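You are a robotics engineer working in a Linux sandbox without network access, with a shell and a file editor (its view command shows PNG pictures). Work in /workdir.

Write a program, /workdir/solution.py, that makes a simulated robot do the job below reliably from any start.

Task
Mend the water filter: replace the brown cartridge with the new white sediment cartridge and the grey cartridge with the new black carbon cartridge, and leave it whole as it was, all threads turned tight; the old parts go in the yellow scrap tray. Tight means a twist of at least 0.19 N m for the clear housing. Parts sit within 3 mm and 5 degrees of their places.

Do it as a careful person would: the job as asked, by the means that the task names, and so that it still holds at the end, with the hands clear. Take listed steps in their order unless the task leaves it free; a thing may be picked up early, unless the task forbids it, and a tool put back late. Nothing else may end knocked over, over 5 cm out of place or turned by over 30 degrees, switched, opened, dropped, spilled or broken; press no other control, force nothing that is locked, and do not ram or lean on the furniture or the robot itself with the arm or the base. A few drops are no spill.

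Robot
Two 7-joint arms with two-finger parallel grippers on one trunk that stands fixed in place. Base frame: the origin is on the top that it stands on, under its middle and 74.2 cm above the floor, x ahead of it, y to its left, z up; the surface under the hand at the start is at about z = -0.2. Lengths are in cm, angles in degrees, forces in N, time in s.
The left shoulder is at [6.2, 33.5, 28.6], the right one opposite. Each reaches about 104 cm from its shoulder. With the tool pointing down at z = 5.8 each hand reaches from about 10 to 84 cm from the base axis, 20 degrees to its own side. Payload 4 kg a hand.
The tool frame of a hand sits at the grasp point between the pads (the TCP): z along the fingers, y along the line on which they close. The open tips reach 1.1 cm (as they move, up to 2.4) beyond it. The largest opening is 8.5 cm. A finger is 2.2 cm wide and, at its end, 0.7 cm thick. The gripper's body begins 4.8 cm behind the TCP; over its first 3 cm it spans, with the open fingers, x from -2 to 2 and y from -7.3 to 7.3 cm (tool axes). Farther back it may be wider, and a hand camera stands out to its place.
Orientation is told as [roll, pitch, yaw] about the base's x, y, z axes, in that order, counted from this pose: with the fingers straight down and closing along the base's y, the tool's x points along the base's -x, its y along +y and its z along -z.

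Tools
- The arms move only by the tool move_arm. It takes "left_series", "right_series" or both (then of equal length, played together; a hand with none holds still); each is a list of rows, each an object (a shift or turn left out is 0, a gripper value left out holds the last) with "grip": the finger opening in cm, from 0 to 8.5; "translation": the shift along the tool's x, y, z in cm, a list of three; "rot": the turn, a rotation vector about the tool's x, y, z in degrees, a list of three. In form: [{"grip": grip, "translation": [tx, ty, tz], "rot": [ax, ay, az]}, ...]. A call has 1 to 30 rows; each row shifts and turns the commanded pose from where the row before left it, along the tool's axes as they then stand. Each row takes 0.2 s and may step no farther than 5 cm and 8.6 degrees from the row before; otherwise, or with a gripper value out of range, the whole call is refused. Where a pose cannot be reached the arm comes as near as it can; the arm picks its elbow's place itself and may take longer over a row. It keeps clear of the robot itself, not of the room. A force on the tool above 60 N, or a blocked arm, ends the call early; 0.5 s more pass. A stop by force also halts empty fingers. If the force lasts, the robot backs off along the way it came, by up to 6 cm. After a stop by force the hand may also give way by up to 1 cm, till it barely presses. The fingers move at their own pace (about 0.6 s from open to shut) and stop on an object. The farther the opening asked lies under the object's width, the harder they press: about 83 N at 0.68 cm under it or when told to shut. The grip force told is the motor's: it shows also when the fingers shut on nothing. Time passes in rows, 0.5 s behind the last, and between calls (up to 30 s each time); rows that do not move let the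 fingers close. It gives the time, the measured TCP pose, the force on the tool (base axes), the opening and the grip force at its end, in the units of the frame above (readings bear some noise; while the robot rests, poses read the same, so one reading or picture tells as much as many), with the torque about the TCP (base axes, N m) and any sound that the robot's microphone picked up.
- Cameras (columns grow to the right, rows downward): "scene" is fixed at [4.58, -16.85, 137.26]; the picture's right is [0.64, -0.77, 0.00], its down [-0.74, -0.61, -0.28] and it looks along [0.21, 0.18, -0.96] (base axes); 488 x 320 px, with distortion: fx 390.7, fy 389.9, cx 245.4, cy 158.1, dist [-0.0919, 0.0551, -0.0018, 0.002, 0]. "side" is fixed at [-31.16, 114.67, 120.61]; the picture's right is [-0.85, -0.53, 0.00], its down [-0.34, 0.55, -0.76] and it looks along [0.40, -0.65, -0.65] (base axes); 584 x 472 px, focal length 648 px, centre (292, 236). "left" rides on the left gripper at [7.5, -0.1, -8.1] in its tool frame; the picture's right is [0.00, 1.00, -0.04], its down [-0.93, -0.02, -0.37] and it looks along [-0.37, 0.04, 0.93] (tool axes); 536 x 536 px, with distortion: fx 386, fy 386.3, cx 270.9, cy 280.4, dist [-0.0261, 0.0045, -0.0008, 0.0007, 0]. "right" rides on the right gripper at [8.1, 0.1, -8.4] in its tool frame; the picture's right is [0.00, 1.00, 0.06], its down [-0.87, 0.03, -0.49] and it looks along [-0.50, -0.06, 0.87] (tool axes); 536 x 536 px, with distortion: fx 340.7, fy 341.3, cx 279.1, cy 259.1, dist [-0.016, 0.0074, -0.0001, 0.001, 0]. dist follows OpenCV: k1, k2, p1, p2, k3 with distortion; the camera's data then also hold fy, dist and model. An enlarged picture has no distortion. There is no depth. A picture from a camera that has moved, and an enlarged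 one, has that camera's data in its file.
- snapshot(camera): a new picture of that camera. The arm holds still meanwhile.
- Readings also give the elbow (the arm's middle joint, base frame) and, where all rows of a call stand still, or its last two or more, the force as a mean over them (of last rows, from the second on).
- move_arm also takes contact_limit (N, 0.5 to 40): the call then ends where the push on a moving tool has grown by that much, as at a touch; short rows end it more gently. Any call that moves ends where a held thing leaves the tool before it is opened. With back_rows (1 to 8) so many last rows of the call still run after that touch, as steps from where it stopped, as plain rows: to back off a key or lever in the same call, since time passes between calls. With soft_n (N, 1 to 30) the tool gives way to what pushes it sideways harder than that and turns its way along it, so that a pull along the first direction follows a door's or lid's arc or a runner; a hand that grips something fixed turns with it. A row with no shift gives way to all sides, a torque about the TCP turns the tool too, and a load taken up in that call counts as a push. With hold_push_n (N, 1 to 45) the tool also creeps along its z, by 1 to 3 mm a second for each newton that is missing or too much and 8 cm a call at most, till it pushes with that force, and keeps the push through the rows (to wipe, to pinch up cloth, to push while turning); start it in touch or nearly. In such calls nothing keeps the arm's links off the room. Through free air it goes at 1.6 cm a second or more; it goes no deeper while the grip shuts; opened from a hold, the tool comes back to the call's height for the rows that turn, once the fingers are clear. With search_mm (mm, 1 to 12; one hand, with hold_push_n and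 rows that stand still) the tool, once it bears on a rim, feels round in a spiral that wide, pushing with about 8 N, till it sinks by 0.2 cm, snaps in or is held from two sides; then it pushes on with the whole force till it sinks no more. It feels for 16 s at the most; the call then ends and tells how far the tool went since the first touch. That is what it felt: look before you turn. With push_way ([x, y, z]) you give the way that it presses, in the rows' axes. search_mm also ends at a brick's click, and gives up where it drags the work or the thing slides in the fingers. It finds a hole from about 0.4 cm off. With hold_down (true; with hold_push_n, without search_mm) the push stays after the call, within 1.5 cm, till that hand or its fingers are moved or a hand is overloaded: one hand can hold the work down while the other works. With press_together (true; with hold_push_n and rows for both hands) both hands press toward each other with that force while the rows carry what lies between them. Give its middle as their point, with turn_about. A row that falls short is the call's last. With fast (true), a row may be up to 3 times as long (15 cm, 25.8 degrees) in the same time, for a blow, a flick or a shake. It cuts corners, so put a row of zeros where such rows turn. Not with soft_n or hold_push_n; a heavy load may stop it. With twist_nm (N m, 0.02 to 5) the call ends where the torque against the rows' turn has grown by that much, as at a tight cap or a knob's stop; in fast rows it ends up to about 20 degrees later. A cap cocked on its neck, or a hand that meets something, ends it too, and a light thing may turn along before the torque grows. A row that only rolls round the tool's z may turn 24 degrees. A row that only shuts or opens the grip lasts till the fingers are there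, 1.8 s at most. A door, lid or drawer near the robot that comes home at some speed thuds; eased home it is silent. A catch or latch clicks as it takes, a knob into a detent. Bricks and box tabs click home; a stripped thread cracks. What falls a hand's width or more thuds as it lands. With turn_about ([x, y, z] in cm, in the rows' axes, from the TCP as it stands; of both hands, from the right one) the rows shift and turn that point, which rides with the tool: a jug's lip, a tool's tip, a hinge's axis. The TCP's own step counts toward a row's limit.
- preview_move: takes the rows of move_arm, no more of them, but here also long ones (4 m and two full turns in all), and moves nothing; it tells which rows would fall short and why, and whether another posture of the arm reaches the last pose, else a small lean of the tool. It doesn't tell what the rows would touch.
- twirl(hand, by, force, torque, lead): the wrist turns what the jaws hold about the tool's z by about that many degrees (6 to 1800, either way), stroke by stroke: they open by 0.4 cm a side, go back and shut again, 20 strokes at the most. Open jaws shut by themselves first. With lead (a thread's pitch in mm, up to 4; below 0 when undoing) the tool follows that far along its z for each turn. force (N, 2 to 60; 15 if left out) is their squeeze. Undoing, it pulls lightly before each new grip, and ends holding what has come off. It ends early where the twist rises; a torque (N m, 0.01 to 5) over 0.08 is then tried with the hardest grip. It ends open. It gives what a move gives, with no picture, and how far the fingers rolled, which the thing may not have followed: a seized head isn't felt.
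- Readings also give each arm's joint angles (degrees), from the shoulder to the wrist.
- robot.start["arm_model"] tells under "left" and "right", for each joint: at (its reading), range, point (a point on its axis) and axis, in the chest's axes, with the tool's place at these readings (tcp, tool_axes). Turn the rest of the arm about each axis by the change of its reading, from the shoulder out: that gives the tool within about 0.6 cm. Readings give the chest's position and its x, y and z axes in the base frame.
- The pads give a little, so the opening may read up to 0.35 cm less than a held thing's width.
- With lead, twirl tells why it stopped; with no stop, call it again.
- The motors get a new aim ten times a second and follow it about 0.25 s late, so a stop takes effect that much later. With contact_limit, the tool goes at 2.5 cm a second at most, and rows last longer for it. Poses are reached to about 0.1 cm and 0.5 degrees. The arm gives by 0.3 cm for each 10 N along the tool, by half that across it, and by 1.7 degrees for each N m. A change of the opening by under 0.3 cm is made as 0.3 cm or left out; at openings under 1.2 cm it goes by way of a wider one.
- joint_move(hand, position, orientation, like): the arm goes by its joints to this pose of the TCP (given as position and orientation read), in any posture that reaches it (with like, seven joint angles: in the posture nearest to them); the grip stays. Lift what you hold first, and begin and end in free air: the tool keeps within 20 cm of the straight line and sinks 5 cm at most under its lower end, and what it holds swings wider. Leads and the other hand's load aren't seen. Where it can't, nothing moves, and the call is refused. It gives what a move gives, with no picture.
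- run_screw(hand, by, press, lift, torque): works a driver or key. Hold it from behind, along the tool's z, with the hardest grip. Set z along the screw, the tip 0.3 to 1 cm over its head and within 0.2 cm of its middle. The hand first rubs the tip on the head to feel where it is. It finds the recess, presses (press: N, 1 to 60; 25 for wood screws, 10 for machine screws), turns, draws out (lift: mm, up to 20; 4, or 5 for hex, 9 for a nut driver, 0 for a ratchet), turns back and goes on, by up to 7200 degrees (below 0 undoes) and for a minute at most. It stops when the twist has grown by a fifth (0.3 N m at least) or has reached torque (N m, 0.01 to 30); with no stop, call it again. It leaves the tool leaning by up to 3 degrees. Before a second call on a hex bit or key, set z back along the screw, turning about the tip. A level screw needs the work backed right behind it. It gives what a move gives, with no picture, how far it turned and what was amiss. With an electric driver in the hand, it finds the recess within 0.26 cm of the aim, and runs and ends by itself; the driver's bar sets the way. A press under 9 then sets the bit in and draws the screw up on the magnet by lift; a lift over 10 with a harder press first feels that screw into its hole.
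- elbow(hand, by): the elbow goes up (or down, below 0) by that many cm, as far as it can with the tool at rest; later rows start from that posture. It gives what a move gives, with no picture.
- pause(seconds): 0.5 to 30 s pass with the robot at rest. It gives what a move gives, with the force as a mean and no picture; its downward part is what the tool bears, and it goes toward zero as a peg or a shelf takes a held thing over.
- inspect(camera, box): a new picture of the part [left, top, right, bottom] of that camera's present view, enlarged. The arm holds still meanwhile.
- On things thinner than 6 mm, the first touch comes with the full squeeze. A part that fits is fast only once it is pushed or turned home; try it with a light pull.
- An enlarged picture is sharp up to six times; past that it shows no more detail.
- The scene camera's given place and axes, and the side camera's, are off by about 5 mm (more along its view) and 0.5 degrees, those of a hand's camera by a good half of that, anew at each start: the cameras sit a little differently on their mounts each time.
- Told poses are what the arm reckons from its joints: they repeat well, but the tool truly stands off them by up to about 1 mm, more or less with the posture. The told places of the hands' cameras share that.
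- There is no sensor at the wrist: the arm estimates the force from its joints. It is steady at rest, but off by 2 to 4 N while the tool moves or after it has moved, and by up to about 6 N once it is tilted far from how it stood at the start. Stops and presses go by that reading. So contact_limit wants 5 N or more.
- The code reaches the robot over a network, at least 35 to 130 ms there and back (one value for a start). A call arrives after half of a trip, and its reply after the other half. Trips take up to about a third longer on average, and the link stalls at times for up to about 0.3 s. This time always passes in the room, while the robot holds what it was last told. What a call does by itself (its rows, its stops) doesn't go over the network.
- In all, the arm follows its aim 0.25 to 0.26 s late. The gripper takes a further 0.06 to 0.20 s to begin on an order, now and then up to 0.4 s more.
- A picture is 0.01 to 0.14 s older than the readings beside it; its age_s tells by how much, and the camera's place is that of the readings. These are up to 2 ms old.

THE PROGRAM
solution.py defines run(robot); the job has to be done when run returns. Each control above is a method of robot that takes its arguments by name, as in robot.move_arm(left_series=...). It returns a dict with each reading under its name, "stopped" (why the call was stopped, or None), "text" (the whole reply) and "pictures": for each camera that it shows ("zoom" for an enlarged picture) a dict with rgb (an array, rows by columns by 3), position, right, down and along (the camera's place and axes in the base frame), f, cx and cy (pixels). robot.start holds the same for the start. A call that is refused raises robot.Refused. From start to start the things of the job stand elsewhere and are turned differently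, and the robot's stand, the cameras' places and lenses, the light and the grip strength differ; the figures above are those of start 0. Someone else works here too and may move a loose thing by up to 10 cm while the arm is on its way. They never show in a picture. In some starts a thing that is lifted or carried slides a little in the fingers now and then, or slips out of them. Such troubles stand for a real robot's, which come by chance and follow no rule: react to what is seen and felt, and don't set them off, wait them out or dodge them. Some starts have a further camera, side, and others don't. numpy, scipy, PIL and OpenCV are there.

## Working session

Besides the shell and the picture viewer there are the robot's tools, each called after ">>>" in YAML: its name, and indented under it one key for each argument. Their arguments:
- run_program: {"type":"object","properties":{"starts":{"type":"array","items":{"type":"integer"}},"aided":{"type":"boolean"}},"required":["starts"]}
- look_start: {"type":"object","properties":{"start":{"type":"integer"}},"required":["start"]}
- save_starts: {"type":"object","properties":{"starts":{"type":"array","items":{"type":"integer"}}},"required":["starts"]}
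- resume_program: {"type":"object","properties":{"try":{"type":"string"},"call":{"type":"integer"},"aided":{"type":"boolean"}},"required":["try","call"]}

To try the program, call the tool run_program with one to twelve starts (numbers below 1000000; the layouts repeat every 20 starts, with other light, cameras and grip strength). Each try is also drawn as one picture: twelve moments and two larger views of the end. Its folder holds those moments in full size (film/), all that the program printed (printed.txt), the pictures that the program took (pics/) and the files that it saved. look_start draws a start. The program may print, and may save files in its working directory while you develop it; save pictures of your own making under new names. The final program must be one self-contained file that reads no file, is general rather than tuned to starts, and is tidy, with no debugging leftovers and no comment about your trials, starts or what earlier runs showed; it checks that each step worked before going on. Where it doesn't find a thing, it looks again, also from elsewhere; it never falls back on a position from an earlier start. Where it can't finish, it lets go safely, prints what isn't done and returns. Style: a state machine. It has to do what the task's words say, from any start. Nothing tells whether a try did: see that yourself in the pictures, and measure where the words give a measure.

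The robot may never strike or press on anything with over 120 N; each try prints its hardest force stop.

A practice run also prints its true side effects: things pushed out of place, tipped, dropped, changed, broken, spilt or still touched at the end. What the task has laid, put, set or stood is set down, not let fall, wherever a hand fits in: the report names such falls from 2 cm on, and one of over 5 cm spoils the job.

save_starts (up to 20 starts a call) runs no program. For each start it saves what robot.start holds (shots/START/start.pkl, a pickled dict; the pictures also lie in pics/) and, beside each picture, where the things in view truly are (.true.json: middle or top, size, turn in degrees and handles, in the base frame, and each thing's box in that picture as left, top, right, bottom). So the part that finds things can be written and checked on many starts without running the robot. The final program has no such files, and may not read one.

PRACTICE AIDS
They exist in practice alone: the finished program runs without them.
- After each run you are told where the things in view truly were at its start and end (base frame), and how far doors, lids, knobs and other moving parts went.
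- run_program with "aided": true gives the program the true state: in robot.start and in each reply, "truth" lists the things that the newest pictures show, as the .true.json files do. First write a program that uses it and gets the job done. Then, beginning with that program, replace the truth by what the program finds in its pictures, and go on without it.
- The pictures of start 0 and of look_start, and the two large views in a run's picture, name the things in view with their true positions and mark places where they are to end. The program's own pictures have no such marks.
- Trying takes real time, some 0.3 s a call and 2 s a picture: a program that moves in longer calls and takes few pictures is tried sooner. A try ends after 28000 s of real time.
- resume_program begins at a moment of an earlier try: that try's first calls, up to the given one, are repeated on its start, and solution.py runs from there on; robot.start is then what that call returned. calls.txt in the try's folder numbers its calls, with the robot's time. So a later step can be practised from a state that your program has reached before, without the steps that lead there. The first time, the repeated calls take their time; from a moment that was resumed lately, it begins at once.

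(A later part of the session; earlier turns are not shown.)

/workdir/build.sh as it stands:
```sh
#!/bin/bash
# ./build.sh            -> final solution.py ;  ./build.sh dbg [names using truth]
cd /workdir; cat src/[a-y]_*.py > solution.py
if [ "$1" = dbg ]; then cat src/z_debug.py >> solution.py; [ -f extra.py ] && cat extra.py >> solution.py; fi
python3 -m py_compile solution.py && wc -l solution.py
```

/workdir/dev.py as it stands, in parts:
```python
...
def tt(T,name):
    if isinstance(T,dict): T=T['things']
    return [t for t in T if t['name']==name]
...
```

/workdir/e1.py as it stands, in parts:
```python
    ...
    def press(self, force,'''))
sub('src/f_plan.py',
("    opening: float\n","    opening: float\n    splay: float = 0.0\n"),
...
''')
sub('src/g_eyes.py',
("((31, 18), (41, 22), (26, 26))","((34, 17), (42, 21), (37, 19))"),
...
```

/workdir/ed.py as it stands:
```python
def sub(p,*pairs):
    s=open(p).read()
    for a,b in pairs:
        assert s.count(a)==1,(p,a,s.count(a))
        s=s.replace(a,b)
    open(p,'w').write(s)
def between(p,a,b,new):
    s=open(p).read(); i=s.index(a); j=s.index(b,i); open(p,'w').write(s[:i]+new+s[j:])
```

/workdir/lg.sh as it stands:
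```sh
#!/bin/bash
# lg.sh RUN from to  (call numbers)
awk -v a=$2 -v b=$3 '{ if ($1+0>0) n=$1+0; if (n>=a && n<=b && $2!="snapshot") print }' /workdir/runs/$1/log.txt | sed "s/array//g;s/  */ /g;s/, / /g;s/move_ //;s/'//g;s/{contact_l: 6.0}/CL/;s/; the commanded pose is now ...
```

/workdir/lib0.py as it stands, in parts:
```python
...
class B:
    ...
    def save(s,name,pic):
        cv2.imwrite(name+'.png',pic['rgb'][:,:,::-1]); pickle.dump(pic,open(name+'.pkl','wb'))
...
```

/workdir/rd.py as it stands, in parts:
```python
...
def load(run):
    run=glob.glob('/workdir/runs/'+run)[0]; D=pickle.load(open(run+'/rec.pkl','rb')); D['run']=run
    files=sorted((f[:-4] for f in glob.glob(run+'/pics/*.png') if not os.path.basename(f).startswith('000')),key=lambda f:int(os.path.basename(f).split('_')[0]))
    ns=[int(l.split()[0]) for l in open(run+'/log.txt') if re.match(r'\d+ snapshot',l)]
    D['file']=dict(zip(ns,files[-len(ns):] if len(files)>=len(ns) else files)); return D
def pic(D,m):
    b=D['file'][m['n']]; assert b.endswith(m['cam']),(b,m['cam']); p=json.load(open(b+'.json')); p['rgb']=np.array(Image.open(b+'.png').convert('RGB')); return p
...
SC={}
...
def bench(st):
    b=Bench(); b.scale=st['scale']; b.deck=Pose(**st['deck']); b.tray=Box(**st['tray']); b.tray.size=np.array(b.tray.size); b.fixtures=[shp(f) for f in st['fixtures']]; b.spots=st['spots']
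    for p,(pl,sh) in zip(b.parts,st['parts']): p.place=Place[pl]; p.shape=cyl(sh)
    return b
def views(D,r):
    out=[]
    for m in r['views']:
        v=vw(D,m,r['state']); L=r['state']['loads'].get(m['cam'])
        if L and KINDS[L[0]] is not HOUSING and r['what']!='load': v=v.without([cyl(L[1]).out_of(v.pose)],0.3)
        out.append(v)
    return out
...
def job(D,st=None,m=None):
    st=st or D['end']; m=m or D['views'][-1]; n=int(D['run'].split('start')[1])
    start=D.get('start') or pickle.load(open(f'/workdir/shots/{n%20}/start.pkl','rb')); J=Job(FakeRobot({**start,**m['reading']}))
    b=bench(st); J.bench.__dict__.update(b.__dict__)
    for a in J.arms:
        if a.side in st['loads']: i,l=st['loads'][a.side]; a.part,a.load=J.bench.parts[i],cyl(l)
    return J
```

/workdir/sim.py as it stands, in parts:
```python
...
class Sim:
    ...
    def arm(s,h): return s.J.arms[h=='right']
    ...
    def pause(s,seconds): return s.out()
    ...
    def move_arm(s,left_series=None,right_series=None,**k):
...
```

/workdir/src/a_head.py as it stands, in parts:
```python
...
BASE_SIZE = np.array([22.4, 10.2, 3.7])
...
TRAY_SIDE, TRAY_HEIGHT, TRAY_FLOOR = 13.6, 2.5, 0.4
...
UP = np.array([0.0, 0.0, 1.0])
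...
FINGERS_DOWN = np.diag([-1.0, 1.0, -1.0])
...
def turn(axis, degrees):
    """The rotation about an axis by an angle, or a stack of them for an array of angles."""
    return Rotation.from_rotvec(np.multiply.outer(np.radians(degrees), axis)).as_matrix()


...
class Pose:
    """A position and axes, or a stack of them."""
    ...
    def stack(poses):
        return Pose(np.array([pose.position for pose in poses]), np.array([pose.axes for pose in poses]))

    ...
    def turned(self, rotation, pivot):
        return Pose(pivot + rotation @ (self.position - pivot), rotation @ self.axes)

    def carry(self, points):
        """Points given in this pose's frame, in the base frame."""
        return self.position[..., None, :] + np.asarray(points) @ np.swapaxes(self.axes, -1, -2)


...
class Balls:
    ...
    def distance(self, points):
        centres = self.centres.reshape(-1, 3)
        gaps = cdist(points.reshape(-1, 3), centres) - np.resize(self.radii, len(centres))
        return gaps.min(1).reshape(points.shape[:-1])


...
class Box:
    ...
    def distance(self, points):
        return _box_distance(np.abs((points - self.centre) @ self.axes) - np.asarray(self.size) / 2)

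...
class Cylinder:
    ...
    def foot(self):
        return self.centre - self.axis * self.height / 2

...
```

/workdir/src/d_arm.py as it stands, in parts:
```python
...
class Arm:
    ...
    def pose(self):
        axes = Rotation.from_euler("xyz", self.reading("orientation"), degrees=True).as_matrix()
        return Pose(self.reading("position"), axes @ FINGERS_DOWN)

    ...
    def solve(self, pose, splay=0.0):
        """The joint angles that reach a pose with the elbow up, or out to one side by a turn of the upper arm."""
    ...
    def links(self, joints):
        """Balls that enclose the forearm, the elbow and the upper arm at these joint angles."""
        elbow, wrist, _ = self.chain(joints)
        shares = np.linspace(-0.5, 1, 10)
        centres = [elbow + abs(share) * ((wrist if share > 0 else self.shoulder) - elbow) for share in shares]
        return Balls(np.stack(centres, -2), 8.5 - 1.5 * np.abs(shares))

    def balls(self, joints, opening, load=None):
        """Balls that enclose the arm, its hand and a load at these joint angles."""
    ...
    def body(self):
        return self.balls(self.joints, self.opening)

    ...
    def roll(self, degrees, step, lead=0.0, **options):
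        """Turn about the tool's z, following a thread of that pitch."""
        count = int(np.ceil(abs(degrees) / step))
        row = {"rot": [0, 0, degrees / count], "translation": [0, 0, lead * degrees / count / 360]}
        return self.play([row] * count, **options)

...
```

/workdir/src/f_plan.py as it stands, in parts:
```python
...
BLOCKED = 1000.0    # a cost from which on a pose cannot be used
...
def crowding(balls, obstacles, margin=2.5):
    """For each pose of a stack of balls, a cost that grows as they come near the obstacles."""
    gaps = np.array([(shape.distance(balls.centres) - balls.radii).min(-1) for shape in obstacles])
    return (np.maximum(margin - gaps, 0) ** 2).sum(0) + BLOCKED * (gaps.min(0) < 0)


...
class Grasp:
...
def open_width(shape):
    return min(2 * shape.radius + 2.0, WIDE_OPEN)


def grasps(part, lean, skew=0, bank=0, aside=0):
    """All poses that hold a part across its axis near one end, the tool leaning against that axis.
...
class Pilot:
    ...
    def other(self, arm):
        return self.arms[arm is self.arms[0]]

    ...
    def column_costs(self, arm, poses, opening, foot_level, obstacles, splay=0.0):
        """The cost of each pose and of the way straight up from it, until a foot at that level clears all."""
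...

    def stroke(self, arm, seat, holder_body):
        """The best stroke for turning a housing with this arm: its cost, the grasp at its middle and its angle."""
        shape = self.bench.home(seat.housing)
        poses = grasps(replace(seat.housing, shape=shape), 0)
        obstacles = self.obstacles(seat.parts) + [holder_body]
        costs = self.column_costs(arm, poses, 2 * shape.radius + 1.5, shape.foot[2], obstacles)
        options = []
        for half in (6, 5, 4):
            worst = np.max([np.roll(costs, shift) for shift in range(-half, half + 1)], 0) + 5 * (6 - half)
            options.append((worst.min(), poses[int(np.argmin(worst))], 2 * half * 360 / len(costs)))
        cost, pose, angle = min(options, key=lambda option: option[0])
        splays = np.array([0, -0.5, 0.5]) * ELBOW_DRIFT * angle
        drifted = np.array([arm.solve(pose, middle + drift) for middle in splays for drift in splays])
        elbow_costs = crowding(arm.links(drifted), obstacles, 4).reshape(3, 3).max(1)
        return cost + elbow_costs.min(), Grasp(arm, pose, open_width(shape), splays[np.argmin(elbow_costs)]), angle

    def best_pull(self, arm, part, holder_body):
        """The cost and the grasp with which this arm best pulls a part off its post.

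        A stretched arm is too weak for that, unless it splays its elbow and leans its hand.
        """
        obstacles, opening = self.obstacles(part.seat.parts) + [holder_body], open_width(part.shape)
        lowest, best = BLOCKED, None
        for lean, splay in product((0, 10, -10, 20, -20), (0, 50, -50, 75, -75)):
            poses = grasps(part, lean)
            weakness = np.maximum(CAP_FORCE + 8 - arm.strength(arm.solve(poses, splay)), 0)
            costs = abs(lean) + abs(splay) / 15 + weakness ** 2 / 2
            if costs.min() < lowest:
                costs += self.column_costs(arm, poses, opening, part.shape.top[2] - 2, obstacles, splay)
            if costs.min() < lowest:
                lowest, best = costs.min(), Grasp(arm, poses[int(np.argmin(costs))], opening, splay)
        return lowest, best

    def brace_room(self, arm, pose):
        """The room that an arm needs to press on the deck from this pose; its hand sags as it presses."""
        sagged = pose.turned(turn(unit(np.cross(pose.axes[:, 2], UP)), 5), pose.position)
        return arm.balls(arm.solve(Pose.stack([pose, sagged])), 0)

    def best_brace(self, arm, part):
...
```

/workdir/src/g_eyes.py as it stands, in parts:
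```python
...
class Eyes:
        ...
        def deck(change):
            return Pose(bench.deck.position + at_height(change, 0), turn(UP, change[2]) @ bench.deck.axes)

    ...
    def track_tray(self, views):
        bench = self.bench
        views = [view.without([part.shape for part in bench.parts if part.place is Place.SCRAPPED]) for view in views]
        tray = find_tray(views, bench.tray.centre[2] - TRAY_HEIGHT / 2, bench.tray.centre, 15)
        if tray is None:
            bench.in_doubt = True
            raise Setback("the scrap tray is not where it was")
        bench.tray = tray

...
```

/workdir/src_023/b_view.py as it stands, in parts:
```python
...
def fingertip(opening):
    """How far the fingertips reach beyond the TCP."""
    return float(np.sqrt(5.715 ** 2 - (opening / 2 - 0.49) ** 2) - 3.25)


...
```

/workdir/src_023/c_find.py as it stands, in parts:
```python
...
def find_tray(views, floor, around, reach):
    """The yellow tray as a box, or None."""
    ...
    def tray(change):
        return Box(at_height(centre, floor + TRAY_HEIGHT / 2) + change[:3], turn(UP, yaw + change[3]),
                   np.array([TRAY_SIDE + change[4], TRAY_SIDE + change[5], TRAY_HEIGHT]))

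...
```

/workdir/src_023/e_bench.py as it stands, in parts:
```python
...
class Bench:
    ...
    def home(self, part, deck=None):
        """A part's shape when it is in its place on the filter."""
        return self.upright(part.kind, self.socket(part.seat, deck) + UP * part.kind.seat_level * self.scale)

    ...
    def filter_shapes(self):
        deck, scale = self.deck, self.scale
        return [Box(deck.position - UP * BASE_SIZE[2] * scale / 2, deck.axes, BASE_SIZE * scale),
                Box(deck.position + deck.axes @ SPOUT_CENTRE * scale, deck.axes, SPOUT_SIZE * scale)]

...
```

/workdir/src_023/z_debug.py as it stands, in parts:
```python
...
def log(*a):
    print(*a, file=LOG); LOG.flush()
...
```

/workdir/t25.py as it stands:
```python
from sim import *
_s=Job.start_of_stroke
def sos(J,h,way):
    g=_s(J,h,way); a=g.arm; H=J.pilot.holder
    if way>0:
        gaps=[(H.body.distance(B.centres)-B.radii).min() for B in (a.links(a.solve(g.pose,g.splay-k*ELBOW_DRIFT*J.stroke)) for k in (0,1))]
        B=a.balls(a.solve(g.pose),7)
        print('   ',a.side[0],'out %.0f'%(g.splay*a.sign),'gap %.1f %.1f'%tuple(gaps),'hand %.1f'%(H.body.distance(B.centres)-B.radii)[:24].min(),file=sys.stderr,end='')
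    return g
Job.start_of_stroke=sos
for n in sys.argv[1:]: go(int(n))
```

View /workdir/runs/024_start231/film/09_1106s.png

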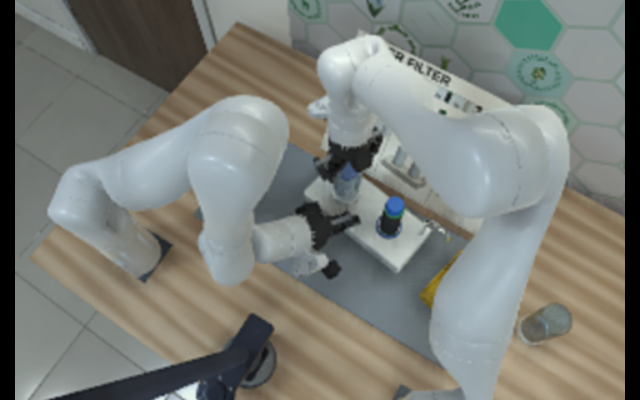

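```bash
cd /workdir && cat > t23.py <<'E'
from rd import *
np.set_printoptions(precision=1,suppress=True,linewidth=200)
D=load('024_start231'); r=[x for x in D['rec'] if x['what']=='filter' and x['views'][-1]['n']==536][0]
J=job(D,r['state'],r['views'][-1]); L,R=J.arms
def P(p,o): return Pose(np.array(p,float),Rotation.from_euler('xyz',o,degrees=True).as_matrix()@FINGERS_DOWN)
b=J.bench; print('scale',b.scale,'tip in deck',(L.pose.carry([(0,0,fingertip(0))])[0]-b.deck.position)@b.deck.axes, BASE_SIZE*b.scale/2)
H=L.body
print('holder to housings',[(b.home(s.housing).distance(H.centres)-H.radii).min().round(1) for s in b.seats])
for yaw in (-24,-85,-120,-144,-160,-169):
    q=R.solve(P([37.4,-11,16.9],[0,0,yaw]),-14); B=R.balls(q,6.1); g=H.distance(B.centres)-B.radii
    print(yaw,g.min().round(1),g.argmin(),[(f.distance(B.centres)-B.radii).min().round(1).item() for f in b.fixtures+[b.home(b.seats[0].housing)]+b.filter_shapes()])
Image.fromarray(np.hstack([pic(D,m)['rgb'] for m in r['views']])).save('view/b231.png')
E
python3 t23.py
```

```text
scale 1.1482456001482615 tip in deck [ 0.2 -3.   0.6] [12.9  5.9  2.1]
holder to housings [np.float64(2.7), np.float64(2.4)]
-24 4.9 2 [18.8, 38.0, 7.6, 14.5, 24.7, 2.7, 10.0, 2.9]
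-85 4.2 11 [18.8, 38.0, 7.6, 12.5, 24.1, 3.8, 10.0, 4.7]
-120 2.7 13 [18.8, 40.1, 7.6, 13.0, 23.3, 4.0, 10.0, 2.8]
-144 2.5 13 [18.8, 40.5, 7.6, 12.3, 22.1, 4.5, 10.0, 2.0]
-160 2.8 13 [18.8, 40.7, 7.6, 11.3, 21.0, 3.4, 10.0, 2.0]
-169 3.2 9 [18.8, 41.0, 7.6, 10.9, 20.6, 3.0, 10.0, 1.9]
```

View /workdir/view/b231.png

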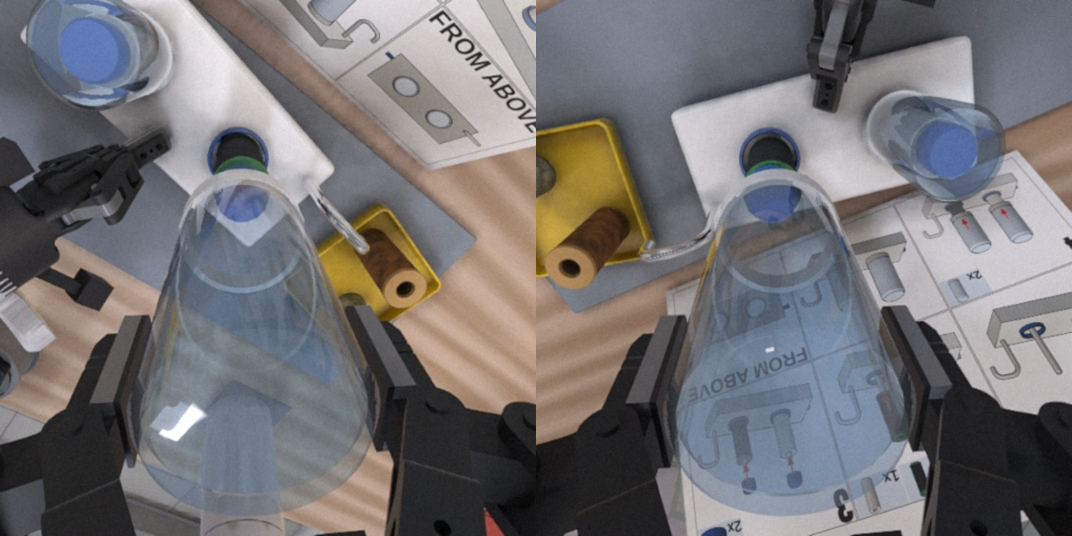

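```bash
cd /workdir && cp solution.py solution_dbg_024.py && cat > solution.py <<'E'
def run(robot):
    def show(r):
        print(r['t'],'L',r['left_position'],r['left_contact_force'],'R',r['right_position'],r['right_orientation'][2],r['right_contact_force'],r['right_wrist_torque'][2],r.get('stopped'))
    def base():
        t=robot.snapshot(camera='scene')['truth']; t=t['things'] if isinstance(t,dict) else t
        print([(x['name'][:9],x['centre'],x['yaw']) for x in t if 'base' in x['name']])
    show(robot.start); base()
    for k in range(4):
        show(robot.move_arm(right_series=[{'rot':[0,0,2],'translation':[0,0,0.3/180]}]*3,twist_nm=0.5)); base()
E
```

```text
(no output)
```

>>> resume_program:
  try: "024_start231"
  call: 552
  aided: true

```text
start 231: the program ran to its end; ended at 1305 s after 9 calls; force stops 0; side effects: wf housing1 is still touched; picture: runs/025_start231/film.png
truly, at the start (base frame, cm): white sediment cartridge middle [39.5, 25.6, 5.9], turned -76.0 degrees; black carbon cartridge middle [29.2, 10.2, 5.9], turned -28.0 degrees; blue end cap middle [39.4, 0.7, 16.3], turned -100.0 degrees; clear housing middle [39.4, 0.7, 11.9], turned -18.0 degrees; blue end cap middle [37.3, -10.8, 16.3], turned -100.0 degrees; clear housing middle [37.3, -10.8, 12.0], turned 107.0 degrees; brown cartridge middle [39.4, 0.7, 10.1], turned -100.0 degrees; grey cartridge middle [37.3, -10.8, 10.1], turned -100.0 degrees; scrap top [33.4, -31.2, 1.2], turned 75.0 degrees; water filter leaflet middle [57.6, -8.6, 13.1], turned -92.0 degrees; water filter base middle [38.1, -6.3, 8.7], turned -100.0 degrees; yellow scrap tray middle [33.4, -31.2, 2.0], turned 75.0 degrees; grey board middle [32.2, -5.8, 0.3], turned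 -91.0 degrees
truly, at the end (base frame, cm): white sediment cartridge middle [39.7, 0.3, 10.1], turned -110.0 degrees; black carbon cartridge middle [37.6, -11.0, 10.1], turned -17.0 degrees; blue end cap middle [39.6, 0.4, 16.3], turned -141.0 degrees; clear housing middle [39.6, 0.4, 11.8], turned -167.0 degrees; blue end cap middle [37.4, -11.1, 16.3], turned -32.0 degrees; clear housing middle [37.4, -11.1, 12.1], turned 57.0 degrees; brown cartridge middle [37.3, -29.4, 6.3], turned 156.0 degrees; grey cartridge middle [29.6, -32.9, 6.3], turned 149.0 degrees; scrap top [33.4, -31.2, 1.2], turned 75.0 degrees; water filter base middle [38.3, -6.5, 8.7], turned -101.0 degrees; grey board middle [32.2, -5.9, 0.3], turned -91.0 degrees; water filter leaflet middle [57.6, -8.6, 13.1], turned -92.0 degrees; yellow scrap tray middle [33.4, -31.2, 2.0], turned 75.0 degrees
1299.8 L [33.71, -3.75, 7.04] [-0.3, 2.3, 29.8] R [37.37, -11.06, 16.89] -144.4 [-4.8, -1.6, 2.3] -0.06 None
[('water fil', [38.3, -6.5, 8.7], -101.0)]
1301.0 L [33.71, -3.75, 7.04] [-0.2, 2.4, 29.8] R [37.36, -11.05, 16.89] -150.4 [-5.0, -2.1, 2.4] -0.09 None
[('water fil', [38.3, -6.5, 8.7], -101.0)]
1302.3 L [33.71, -3.75, 7.04] [-0.2, 2.4, 29.8] R [37.36, -11.04, 16.88] -156.7 [-4.2, -2.8, 1.5] 0.01 None
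[('water fil', [38.3, -6.5, 8.7], -101.0)]
1303.6 L [33.71, -3.75, 7.04] [-0.2, 2.5, 29.9] R [37.36, -11.03, 16.88] -162.4 [-4.4, -2.8, 1.4] 0.06 None
[('water fil', [38.3, -6.5, 8.7], -101.0)]
1304.9 L [33.72, -3.75, 7.04] [-0.1, 2.4, 29.8] R [37.36, -11.02, 16.87] -168.6 [-5.2, -0.9, 2.3] 0.14 None
[('water fil', [38.3, -6.5, 8.7], -101.0)]
```

```bash
cd /workdir && python3 - <<'E'
s=open('solution.py').read().replace('range(4)','range(1)').replace(']*3,',']*12,')
s+="    print(robot.pause(seconds=0.5)['text'][-300:]); base()\n"
open('solution.py','w').write(s)
E
```

```text
(no output)
```

>>> resume_program:
  try: "024_start231"
  call: 552
  aided: true

```text
start 231: the program ran to its end; ended at 1304 s after 5 calls; force stops 0; side effects: wf base is still touched; wf housing1 is still touched; picture: runs/026_start231/film.png
truly, at the start (base frame, cm): white sediment cartridge middle [39.5, 25.6, 5.9], turned -76.0 degrees; black carbon cartridge middle [29.2, 10.2, 5.9], turned -28.0 degrees; blue end cap middle [39.4, 0.7, 16.3], turned -100.0 degrees; clear housing middle [39.4, 0.7, 11.9], turned -18.0 degrees; blue end cap middle [37.3, -10.8, 16.3], turned -100.0 degrees; clear housing middle [37.3, -10.8, 12.0], turned 107.0 degrees; brown cartridge middle [39.4, 0.7, 10.1], turned -100.0 degrees; grey cartridge middle [37.3, -10.8, 10.1], turned -100.0 degrees; scrap top [33.4, -31.2, 1.2], turned 75.0 degrees; water filter leaflet middle [57.6, -8.6, 13.1], turned -92.0 degrees; water filter base middle [38.1, -6.3, 8.7], turned -100.0 degrees; yellow scrap tray middle [33.4, -31.2, 2.0], turned 75.0 degrees; grey board middle [32.2, -5.8, 0.3], turned -91.0 degrees
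truly, at the end (base frame, cm): white sediment cartridge middle [39.7, 0.3, 10.1], turned -110.0 degrees; black carbon cartridge middle [37.6, -11.0, 10.1], turned -17.0 degrees; blue end cap middle [39.6, 0.4, 16.3], turned -141.0 degrees; clear housing middle [39.6, 0.4, 11.8], turned -167.0 degrees; blue end cap middle [37.4, -11.1, 16.3], turned -32.0 degrees; clear housing middle [37.4, -11.1, 12.1], turned 57.0 degrees; brown cartridge middle [37.3, -29.4, 6.3], turned 156.0 degrees; grey cartridge middle [29.6, -32.9, 6.3], turned 149.0 degrees; water filter base middle [38.3, -6.5, 8.7], turned -101.0 degrees; grey board middle [32.2, -5.9, 0.3], turned -91.0 degrees; water filter leaflet middle [57.6, -8.6, 13.1], turned -92.0 degrees; yellow scrap tray middle [33.4, -31.2, 2.0], turned 75.0 degrees
1299.8 L [33.71, -3.75, 7.04] [-0.3, 2.3, 29.8] R [37.37, -11.06, 16.89] -144.4 [-4.8, -1.6, 2.3] -0.06 None
[('water fil', [38.3, -6.5, 8.7], -101.0)]
1302.8 L [33.71, -3.75, 7.04] [-0.1, 2.4, 29.9] R [37.36, -11.03, 16.87] -168.6 [-4.7, -1.1, 1.6] 0.02 None
[('water fil', [38.3, -6.5, 8.7], -101.0)]
1.01, 1.71]
right_wrist_torque: [0.03, -0.06, 0.03]
right_width: 6.12
right_grip_force: 79.4
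right_joint angles: [45.5, 19.9, 14.1, 110.9, -6.6, 49.8, -16.5]
right_elbow: [16.51, -23.11, 68.1]
chest position: [-0.01, 0.01, 28.59]
chest axes: [[1.0, 0.0, 0.0003], [0.0, 1.0, 0.0], [-0.0003, 0.0, 1.0]]
[('water fil', [38.3, -6.5, 8.7], -101.0)]
```

```bash
cd /workdir && ./build.sh dbg && cat > t23.py <<'E'
from rd import *
np.set_printoptions(precision=1,suppress=True,linewidth=220)
def P(p,o): return Pose(np.array(p,float),Rotation.from_euler('xyz',o,degrees=True).as_matrix()@FINGERS_DOWN)
for run in ('024_start238','024_start234'):
    D=load(run); L=open(D['run']+'/log.txt').read().split('\n')
    for i,l in enumerate(L):
        if "hold_push': 30" not in l or int(l.split()[0])>300: continue
        m=re.match(r'(\d+) t\d+ move_ (\w) .*?} (\[.*?\]) (\[.*?\]).* j3 (-?\d+)',l); n=int(m[1])
        r=[x for x in D['rec'] if x['views'][-1]['n']<n][-1]; J=job(D,r['state'],r['views'][-1]); h=J.arms[m[2]=='r']; a=J.pilot.other(h)
        q=h.solve(P(eval(m[3]),eval(m[4])),h.sign*int(m[5])); H=h.balls(q,0)
        print(run,n,h.side,q.round(),L[i+1][:30])
        for s in J.bench.seats:
            c,g,ang=J.pilot.stroke(a,s,H); gap=lambda B:(H.distance(B.centres)-B.radii)
            print('   cost %.0f'%c,ang,'links',np.array([gap(a.links(a.solve(g.pose,k*a.sign))).min() for k in (-39,-19,0,19)]),'hand',np.array([gap(a.balls(a.solve(g.pose.turned(turn(UP,t),g.pose.position)),7.5))[:24].min() for t in np.linspace(-ang/2,ang/2,7)]))
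E
python3 t23.py; grep -n -B3 "no room to turn" runs/024_start238/log.txt | head -5 | cut -c1-150
```

```text
2255 solution.py
024_start238 72 right [ 77.  50.  -7. 144. 126.  66. -82.] 73 t206 move_ l 1  [19.76, 52.
   cost 1 144.0 links [10.1  8.3  6.2  3.8] hand [5.2 4.6 5.3 3.8 2.5 2.3 3.3]
   cost 23 144.0 links [ 5.4  2.7  0.  -3.1] hand [2.  1.4 2.  2.7 3.6 5.  4. ]
024_start238 138 right [ 77.  50.  -7. 144. 126.  65. -82.] 139 t354 move_ r 9  [32.57, 1.
   cost 1 144.0 links [10.2  8.3  6.3  3.9] hand [5.2 4.6 5.2 3.7 2.5 2.2 3.3]
   cost 23 144.0 links [ 5.4  2.7  0.1 -3.1] hand [1.6 1.7 2.6 3.  4.3 5.  3.3]
024_start238 155 right [ 76.  50.  -8. 144. 125.  66. -82.] 156 t406 move_ r 9  [32.4, 1.4
   cost 1 144.0 links [9.8 8.  6.  3.6] hand [5.2 4.7 5.2 3.7 2.5 2.3 3.3]
   cost 2026 144.0 links [ 5.1  2.4 -0.2 -3.4] hand [1.7 1.7 2.7 3.1 4.4 5.  3.3]
024_start238 170 left [ 81.  42.  -1. 138. 105.  46.  92.] 171 t457 move_ r 1  [19.75, -5
   cost 3 144.0 links [ 9.9  7.1  3.8 -0.2] hand [0.9 2.1 3.7 4.2 3.5 2.4 1.1]
   cost 4 144.0 links [12.1 10.6  8.5  5.7] hand [0.8 1.9 3.5 4.1 3.2 2.6 1.3]
024_start234 74 right [ 82.  47.  -2. 104.  47.  60. 103.] 75 t213 move_ l 1  [19.78, 52.
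   cost 3 144.0 links [8.3 6.8 5.5 3.5] hand [0.9 1.9 3.3 4.8 3.3 2.  1.5]
   cost 2028 144.0 links [ 4.2  1.9 -0.3 -3.1] hand [0.7 0.2 1.  2.5 4.2 4.5 2.8]
024_start234 138 right [ 83.  47.  -1. 105.  47.  60. 102.] 139 t364 move_ l 1  [19.79, 52
   cost 2 144.0 links [8.8 7.4 5.9 3.9] hand [1.1 2.1 3.5 5.1 3.5 2.2 1.8]
   cost 20 144.0 links [ 4.8  2.4  0.2 -2.6] hand [0.3 1.  2.5 4.2 4.6 2.9 1.3]
135-124 t313 joint r 0  [46.48, -24.01, 28.55] [51.5, -8.2, -110.5] F [0.3, 0.7, 1.2] Tz -0.28 w 0.0 g 62 j3 -5 j7 -24  
136-125 t315 joint r 0  [38.98, -46.39, 30.82] [41.5, -2.8, -160.2] F [0.8, 1.4, 1.3] Tz -0.22 w 0.0 g 62 j3 10 j7 -16  
137-126 t319 joint r 0  [19.76, -52.64, 37.02] [0.1, -0.1, 124.9] F [-0.2, 0.2, 0.2] Tz -0.04 w 0.0 g 62 j3 0 j7 0  
138:SETBACK there is no room to turn the housing
--
```

```bash
cd /workdir && cat > e2.py <<'E'
from ed import *
between('src/f_plan.py','    def stroke(','    def best_pull(','''    def stroke(self, arm, seat, holder_body):
        """The best stroke for turning a housing with this arm: its cost, the grasp at its middle and its angle."""
        shape = self.bench.home(seat.housing)
        poses = grasps(replace(seat.housing, shape=shape), 0)
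        obstacles = self.obstacles(seat.parts) + [holder_body]
        splays = np.array([0, -20, 20, -40, 40])
        drifted = np.array([arm.solve(poses[0], middle + drift) for middle in splays for drift in (-20, 0, 20)])
        elbow_costs = crowding(arm.links(drifted), obstacles, 4).reshape(-1, 3).max(1) + (splays / 20) ** 2
        splay = float(splays[np.argmin(elbow_costs)])
        costs = elbow_costs.min() + self.column_costs(arm, poses, 2 * shape.radius + 1.5, shape.foot[2], obstacles, splay)
        options = []
        for half in (6, 5, 4):
            worst = np.max([np.roll(costs, shift) for shift in range(-half, half + 1)], 0) + 5 * (6 - half)
            grasp = Grasp(arm, poses[int(np.argmin(worst))], open_width(shape), splay)
            options.append((worst.min(), grasp, 2 * half * 360 / len(costs)))
        return min(options, key=lambda option: option[0])

''')
sub('src/f_plan.py',('''        return arm.balls(arm.solve(Pose.stack([pose, sagged])), 0)
''','''        body = arm.balls(arm.solve(Pose.stack([pose, sagged])), 0)
        return Balls(body.centres, body.radii + 0.4)
'''))
E
python3 e2.py; grep -c "def best_pull" src/f_plan.py; ./build.sh dbg; export OMP_NUM_THREADS=1 OPENBLAS_NUM_THREADS=1; (python3 t25.py $(seq 0 9) >/tmp/a 2>/tmp/ae & python3 t25.py $(seq 10 19) > /tmp/b 2>/tmp/be; wait); cat /tmp/a /tmp/b | cut -c1-200 | tr '\n' ';'; cat /tmp/ae /tmp/be | grep -o "out [-0-9]* gap [-0-9. ]*hand [-0-9.]*" | awk '{m=($4<$5)?$4:$5; printf "%s:%s/%s ", $2, m, $7}'
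```

```text
1
2257 solution.py
0 OK l 144.0 t1292 cpu11   ;1 OK r 144.0 t1305 cpu10   ;2 OK r 144.0 t1296 cpu14   ;3 OK r 144.0 t1289 cpu12   ;4 OK l 144.0 t1285 cpu12   ;5 FAIL r 144.0 t993 cpu37 {'UNSCREW: there is no clear way for the arm': 2, 'FIT: there is no clear way for the arm': 1, 'RECOVER: there is no clear way for the arm': 22}  ;6 OK l 144.0 t1355 cpu14  ['Sbla1'] ;7 OK r 144.0 t1355 cpu14  ['Sbla1'] ;8 OK r 144.0 t1312 cpu15   ;9 OK l 144.0 t1353 cpu12  ['Swhi1'] ;10 OK l 144.0 t1308 cpu20   ;11 OK r 144.0 t1310 cpu13   ;12 OK r 144.0 t1293 cpu17   ;13 OK r 96.0 t1274 cpu8   ;14 OK l 144.0 t1388 cpu10   ;15 OK r 144.0 t1334 cpu15   ;16 OK r 144.0 t1301 cpu11   ;17 OK r 144.0 t1285 cpu14   ;18 OK l 144.0 t1312 cpu11   ;19 OK r 144.0 t1292 cpu16   ;19:4.3/0.7 -1:3.2/1.5 -19:3.4/1.1 -19:9.7/1.8 -39:4.1/1.4 -19:5.3/3.5 -39:3.4/0.7 -19:5.9/0.8 19:7.4/1.8 -1:4.6/2.0 19:3.8/1.0 -1:2.5/1.7 -39:2.7/0.4 -19:3.6/1.5 -59:3.0/1.7 -39:4.3/4.1 19:4.6/1.5 -1:3.8/4.4 19:12.3/0.7 19:15.7/1.5 -39:4.0/2.6 -19:6.2/5.1 -39:4.6/0.9 -19:5.6/3.4 -39:4.0/0.3 -13:6.8/1.0 -1:4.1/2.8 -21:2.0/3.9 -39:3.5/2.5 -19:5.6/2.1 -19:5.5/1.7 -19:11.5/4.3 -39:4.3/0.7 -19:5.5/1.3 19:5.4/3.7 -21:5.6/2.6 -39:3.5/2.1 -19:3.9/1.6 
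```

```bash
cd /workdir && grep -n "def find_tray" -A32 src/c_find.py; grep -h "SEE tray" runs/02[34]_*/log.txt | sed 's/.*ERR (array(\[//;s/\]).*//' | awk -F, '{printf "%s ", $3+0}' | tr ' ' '\n' | sort -n | awk '{a[NR]=$1} END{print NR, a[1],a[2],a[3],a[int(NR*.1)],a[int(NR/2)],a[int(NR*.9)],a[NR-1],a[NR]}'; ./lg.sh 024_start236 275 300 130 | grep -E "==|stopped|SEE tray"
```

```text
239:def find_tray(views, floor, around, reach):
240-    """The yellow tray as a box, or None."""
241-    rim = floor + TRAY_HEIGHT
242-    run = np.linspace(-0.8, 0.8, 7)
243-    square = np.array([point for t in run for point in ((t, -1, 0), (t, 1, 0), (-1, t, 0), (1, t, 0))])
244-    centres = grid(at_height(around, rim - 0.5), reach, 0.7)
245-    share, seen = colour_share(views, "yellow", centres[:, None] + grid(np.zeros(3), 6, 3))
246-    centres = centres[np.argsort(-np.sum(share ** 2 * (seen > 0), 1))[:1000]]
247-    best = (0.35, None, None)
248-    for yaw in range(0, 90, 5):
249-        edge = square @ turn(UP, yaw).T
250-        inside, outside = (centres[:, None] + edge * (TRAY_SIDE / 2 + margin) for margin in (-0.8, 1.0))
251-        scores = pooled(contrast(view, "yellow", inside, outside) for view in views)
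252-        if scores.max() > best[0]:
253-            best = (scores.max(), centres[scores > scores.max() - 0.02].mean(0), yaw)
254-    _, centre, yaw = best
255-    if centre is None:
256-        return None
257-
258-    def tray(change):
259-        return Box(at_height(centre, floor + TRAY_HEIGHT / 2) + change[:3], turn(UP, yaw + change[3]),
260-                   np.array([TRAY_SIDE + change[4], TRAY_SIDE + change[5], TRAY_HEIGHT]))
261-
262-    change, support = fit_curves(lambda change: [(view, "yellow", tray(change).contour(view.origin)) for view in views],
263-                                 [1, 1, 0.4, 5, 1.5, 1.5], (1.3, 0.7, 0.4, 0.25))
264-    return tray(change) if support > 0.4 else None
265-
266-
267-def find_leaflet(views, table, deck, shoulders):
268-    """The leaning leaflet and the wall behind it as boxes, or None."""
269-    slope = np.array([LEAFLET_LEAN, 0, LEAFLET_HEIGHT])
270-    half = LEAFLET_WIDTH / 2
271-    inside = [slope * 0.03 + (0, y, 0) for y in np.linspace(1 - half, half - 1, 16)]
74 -0.89 -0.54 -0.54 -0.31 -0.01 0.53 0.8 0.87
282 t652 r 22 CL [28.23 4.43 6.85] [-0.2 -0.1 -135.0] F [-0.3 -1.4 0.8] Tz 0.08 w 3.71 g 38 j3 -2 j7 -15 stopped in row 10 (right 
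283 t653 r 6 CL [28.19 4.43 6.85] [-0.3 -0.2 -135.0] F [-0.6 -1.4 0.6] Tz 0.08 w 3.71 g 39 j3 -2 j7 -15 stopped in row 4 (right ha
== SCRAP (brown cartridge -1) fitter right real 1142 cpu 50
```

```bash
cd /workdir && cat > e2.py <<'E'
from ed import *
sub('src/f_plan.py',('''        body = arm.balls(arm.solve(Pose.stack([pose, sagged])), 0)
        return Balls(body.centres, body.radii + 0.4)
''','''        return arm.balls(arm.solve(Pose.stack([pose, sagged])), 0)
'''),
('''        splays = np.array([0, -20, 20, -40, 40])
        drifted = np.array([arm.solve(poses[0], middle + drift) for middle in splays for drift in (-20, 0, 20)])
        elbow_costs = crowding(arm.links(drifted), obstacles, 4).reshape(-1, 3).max(1) + (splays / 20) ** 2
        splay = float(splays[np.argmin(elbow_costs)])
        costs = elbow_costs.min() + self.column_costs(arm, poses, 2 * shape.radius + 1.5, shape.foot[2], obstacles, splay)
''','''        splays = (0, -20, 20)
        drifted = np.array([arm.solve(poses[0], middle + drift) for middle in splays for drift in splays])
        elbow_costs = crowding(arm.links(drifted), obstacles, 4).reshape(3, 3).max(1)
        splay = splays[np.argmin(elbow_costs)]
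        costs = elbow_costs.min() + self.column_costs(arm, poses, 2 * shape.radius + 1.5, shape.foot[2], obstacles)
'''),
('''    return (np.maximum(margin - gaps, 0) ** 2).sum(0) + BLOCKED * (gaps.min(0) < 0)
''','''    least = gaps.min(0)
    return (np.maximum(margin - gaps, 0) ** 2).sum(0) + np.where(least < 0, BLOCKED, 50 * np.maximum(0.5 - least, 0))
'''))
sub('src/c_find.py',("[1, 1, 0.4, 5, 1.5, 1.5]","[1, 1, 0.1, 5, 1.5, 1.5]"))
sub('src/g_eyes.py',("find_tray(views, bench.tray.centre[2] - TRAY_HEIGHT / 2, bench.tray.centre, 15)","find_tray(views, bench.board, bench.tray.centre, 15)"))
E
python3 e2.py; ./build.sh dbg; export OMP_NUM_THREADS=1 OPENBLAS_NUM_THREADS=1; (python3 t25.py $(seq 0 9) >/tmp/a 2>/tmp/ae & python3 t25.py $(seq 10 19) > /tmp/b 2>/tmp/be; wait); cat /tmp/a /tmp/b | cut -c1-200 | tr '\n' ';'; cat /tmp/ae /tmp/be | grep -o "out [-0-9]* gap [-0-9. ]*hand [-0-9.]*" | awk '{m=($4<$5)?$4:$5; printf "%s:%s/%s ", $2, m, $7}'
```

```text
2257 solution.py
0 OK l 144.0 t1292 cpu11   ;1 OK r 144.0 t1304 cpu9   ;2 OK r 144.0 t1296 cpu13   ;3 OK r 144.0 t1289 cpu12   ;4 OK l 144.0 t1285 cpu13   ;5 FAIL r 144.0 t962 cpu35 {'FIT: there is no clear way for the arm': 1, 'RECOVER: there is no clear way for the arm': 24}  ;6 OK l 144.0 t1356 cpu14  ['Sbla1'] ;7 OK r 144.0 t1355 cpu14  ['Sbla1'] ;8 OK r 144.0 t1317 cpu15   ;9 OK l 144.0 t1353 cpu12  ['Swhi1'] ;10 OK l 144.0 t1289 cpu20   ;11 OK r 144.0 t1311 cpu12   ;12 OK r 144.0 t1311 cpu17   ;13 OK r 96.0 t1287 cpu7   ;14 OK r 96.0 t1317 cpu8   ;15 OK l 144.0 t1321 cpu15   ;16 OK r 144.0 t1307 cpu11   ;17 OK r 144.0 t1293 cpu14   ;18 OK l 144.0 t1313 cpu10   ;19 OK r 144.0 t1293 cpu15   ;19:4.3/0.7 -1:3.2/0.8 -39:6.2/1.1 -19:9.7/1.8 -39:4.1/1.4 -19:5.3/3.5 -39:3.4/0.7 -19:5.9/0.8 19:7.4/1.8 -1:4.6/2.0 -1:5.8/1.0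 -1:2.5/1.7 -39:2.7/0.4 -39:5.5/1.5 -39:1.5/1.7 -39:4.3/4.1 19:4.6/1.5 -1:3.8/4.4 19:12.3/0.8 19:15.8/1.1 -39:4.0/2.5 -19:6.2/5.1 -39:4.2/1.8 -19:5.7/1.2 -36:4.6/0.6 -13:6.8/1.0 -39:2.4/1.5 -33:5.5/0.7 -1:6.5/1.6 -1:3.3/4.6 -39:5.3/0.8 -19:10.4/4.8 -39:4.3/0.7 -19:5.5/1.3 19:5.4/3.7 -1:2.4/2.6 -39:3.5/2.1 -39:7.1/1.6 
```

```bash
cd /workdir && cat > t28.py <<'E'
from rd import *
E=[]
for run in sorted(glob.glob('runs/'+sys.argv[1])):
    D=load(os.path.basename(run))
    for r in D['rec']:
        if r['what']!='tray': continue
        t=tt(r['views'][-1]['truth'],'yellow scrap tray')
        if not t: continue
        J=job(D,r['state'],r['views'][-1])
        try: J.eyes.track_tray(views(D,r))
        except Setback as e: print(run,e); continue
        E.append([*(J.bench.tray.centre-t[0]['centre']),*(np.sort(J.bench.tray.size)-np.sort(t[0]['size']))[1:],SC['sup']])
E=np.array(E); print(len(E),E.min(0),E.max(0))
E
export OMP_NUM_THREADS=1; python3 t28.py '024_*' & python3 t28.py '023_*'; wait
```

```text
36 [-0.18 -0.21 -0.22 -0.46 -1.33  0.84] [0.62 0.14 0.28 0.07 0.08 1.  ]
38 [-0.47 -0.11 -0.27 -0.46 -0.82  0.8 ] [0.3  0.22 0.29 0.08 0.07 1.  ]
```

```bash
cd /workdir && ls && wc -l src/*.py && cat build.sh sims.sh t25.py
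```

```text
__pycache__
brief.py
build.sh
caps.py
dev.py
e1.py
e2.py
ed.py
exp_head.py
hist.py
lg.sh
lib0.py
mo.py
mont.py
moved.py
pics
pr.sh
quick.py
rd.py
runs
sb.sh
shots
show_truth.py
sim.py
sims.sh
solution.py
solution_dbg_024.py
src
src_019
src_023
start0
t1.py
t10.py
t11.py
t12.py
t13.py
t14.py
t15.py
t16.py
t17.py
t18.py
t19.py
t2.py
t20.py
t21.py
t22.py
t23.py
t24.py
t25.py
t26.py
t27.py
t28.py
t3.py
t4.py
t5.py
t6.py
t7.py
t7b.py
t8.py
t9.py
tight.py
vd.py
view
   254 src/a_head.py
   142 src/b_view.py
   314 src/c_find.py
   245 src/d_arm.py
   111 src/e_bench.py
   349 src/f_plan.py
   252 src/g_eyes.py
   465 src/h_job.py
   125 src/z_debug.py
  2257 total
#!/bin/bash
# ./build.sh            -> final solution.py ;  ./build.sh dbg [names using truth]
cd /workdir; cat src/[a-y]_*.py > solution.py
if [ "$1" = dbg ]; then cat src/z_debug.py >> solution.py; [ -f extra.py ] && cat extra.py >> solution.py; fi
python3 -m py_compile solution.py && wc -l solution.py
#!/bin/bash
export OMP_NUM_THREADS=1 OPENBLAS_NUM_THREADS=1; cd /workdir; m=$(( ($2+$3)/2 ))
(python3 sim.py $1 $(seq $2 $m) > /tmp/a 2>&1 & python3 sim.py $1 $(seq $((m+1)) $3) >/tmp/b 2>&1; wait); cat /tmp/a /tmp/b | grep -v "OK . [0-9.]* t[0-9]* cpu[0-9]*  [^F]*$" | cut -c1-420; echo "OK: $(cat /tmp/a /tmp/b | grep -c ' OK ')"
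from sim import *
_s=Job.start_of_stroke
def sos(J,h,way):
    g=_s(J,h,way); a=g.arm; H=J.pilot.holder
    if way>0:
        gaps=[(H.body.distance(B.centres)-B.radii).min() for B in (a.links(a.solve(g.pose,g.splay-k*ELBOW_DRIFT*J.stroke)) for k in (0,1))]
        B=a.balls(a.solve(g.pose),7)
        print('   ',a.side[0],'out %.0f'%(g.splay*a.sign),'gap %.1f %.1f'%tuple(gaps),'hand %.1f'%(H.body.distance(B.centres)-B.radii)[:24].min(),file=sys.stderr,end='')
    return g
Job.start_of_stroke=sos
for n in sys.argv[1:]: go(int(n))
```

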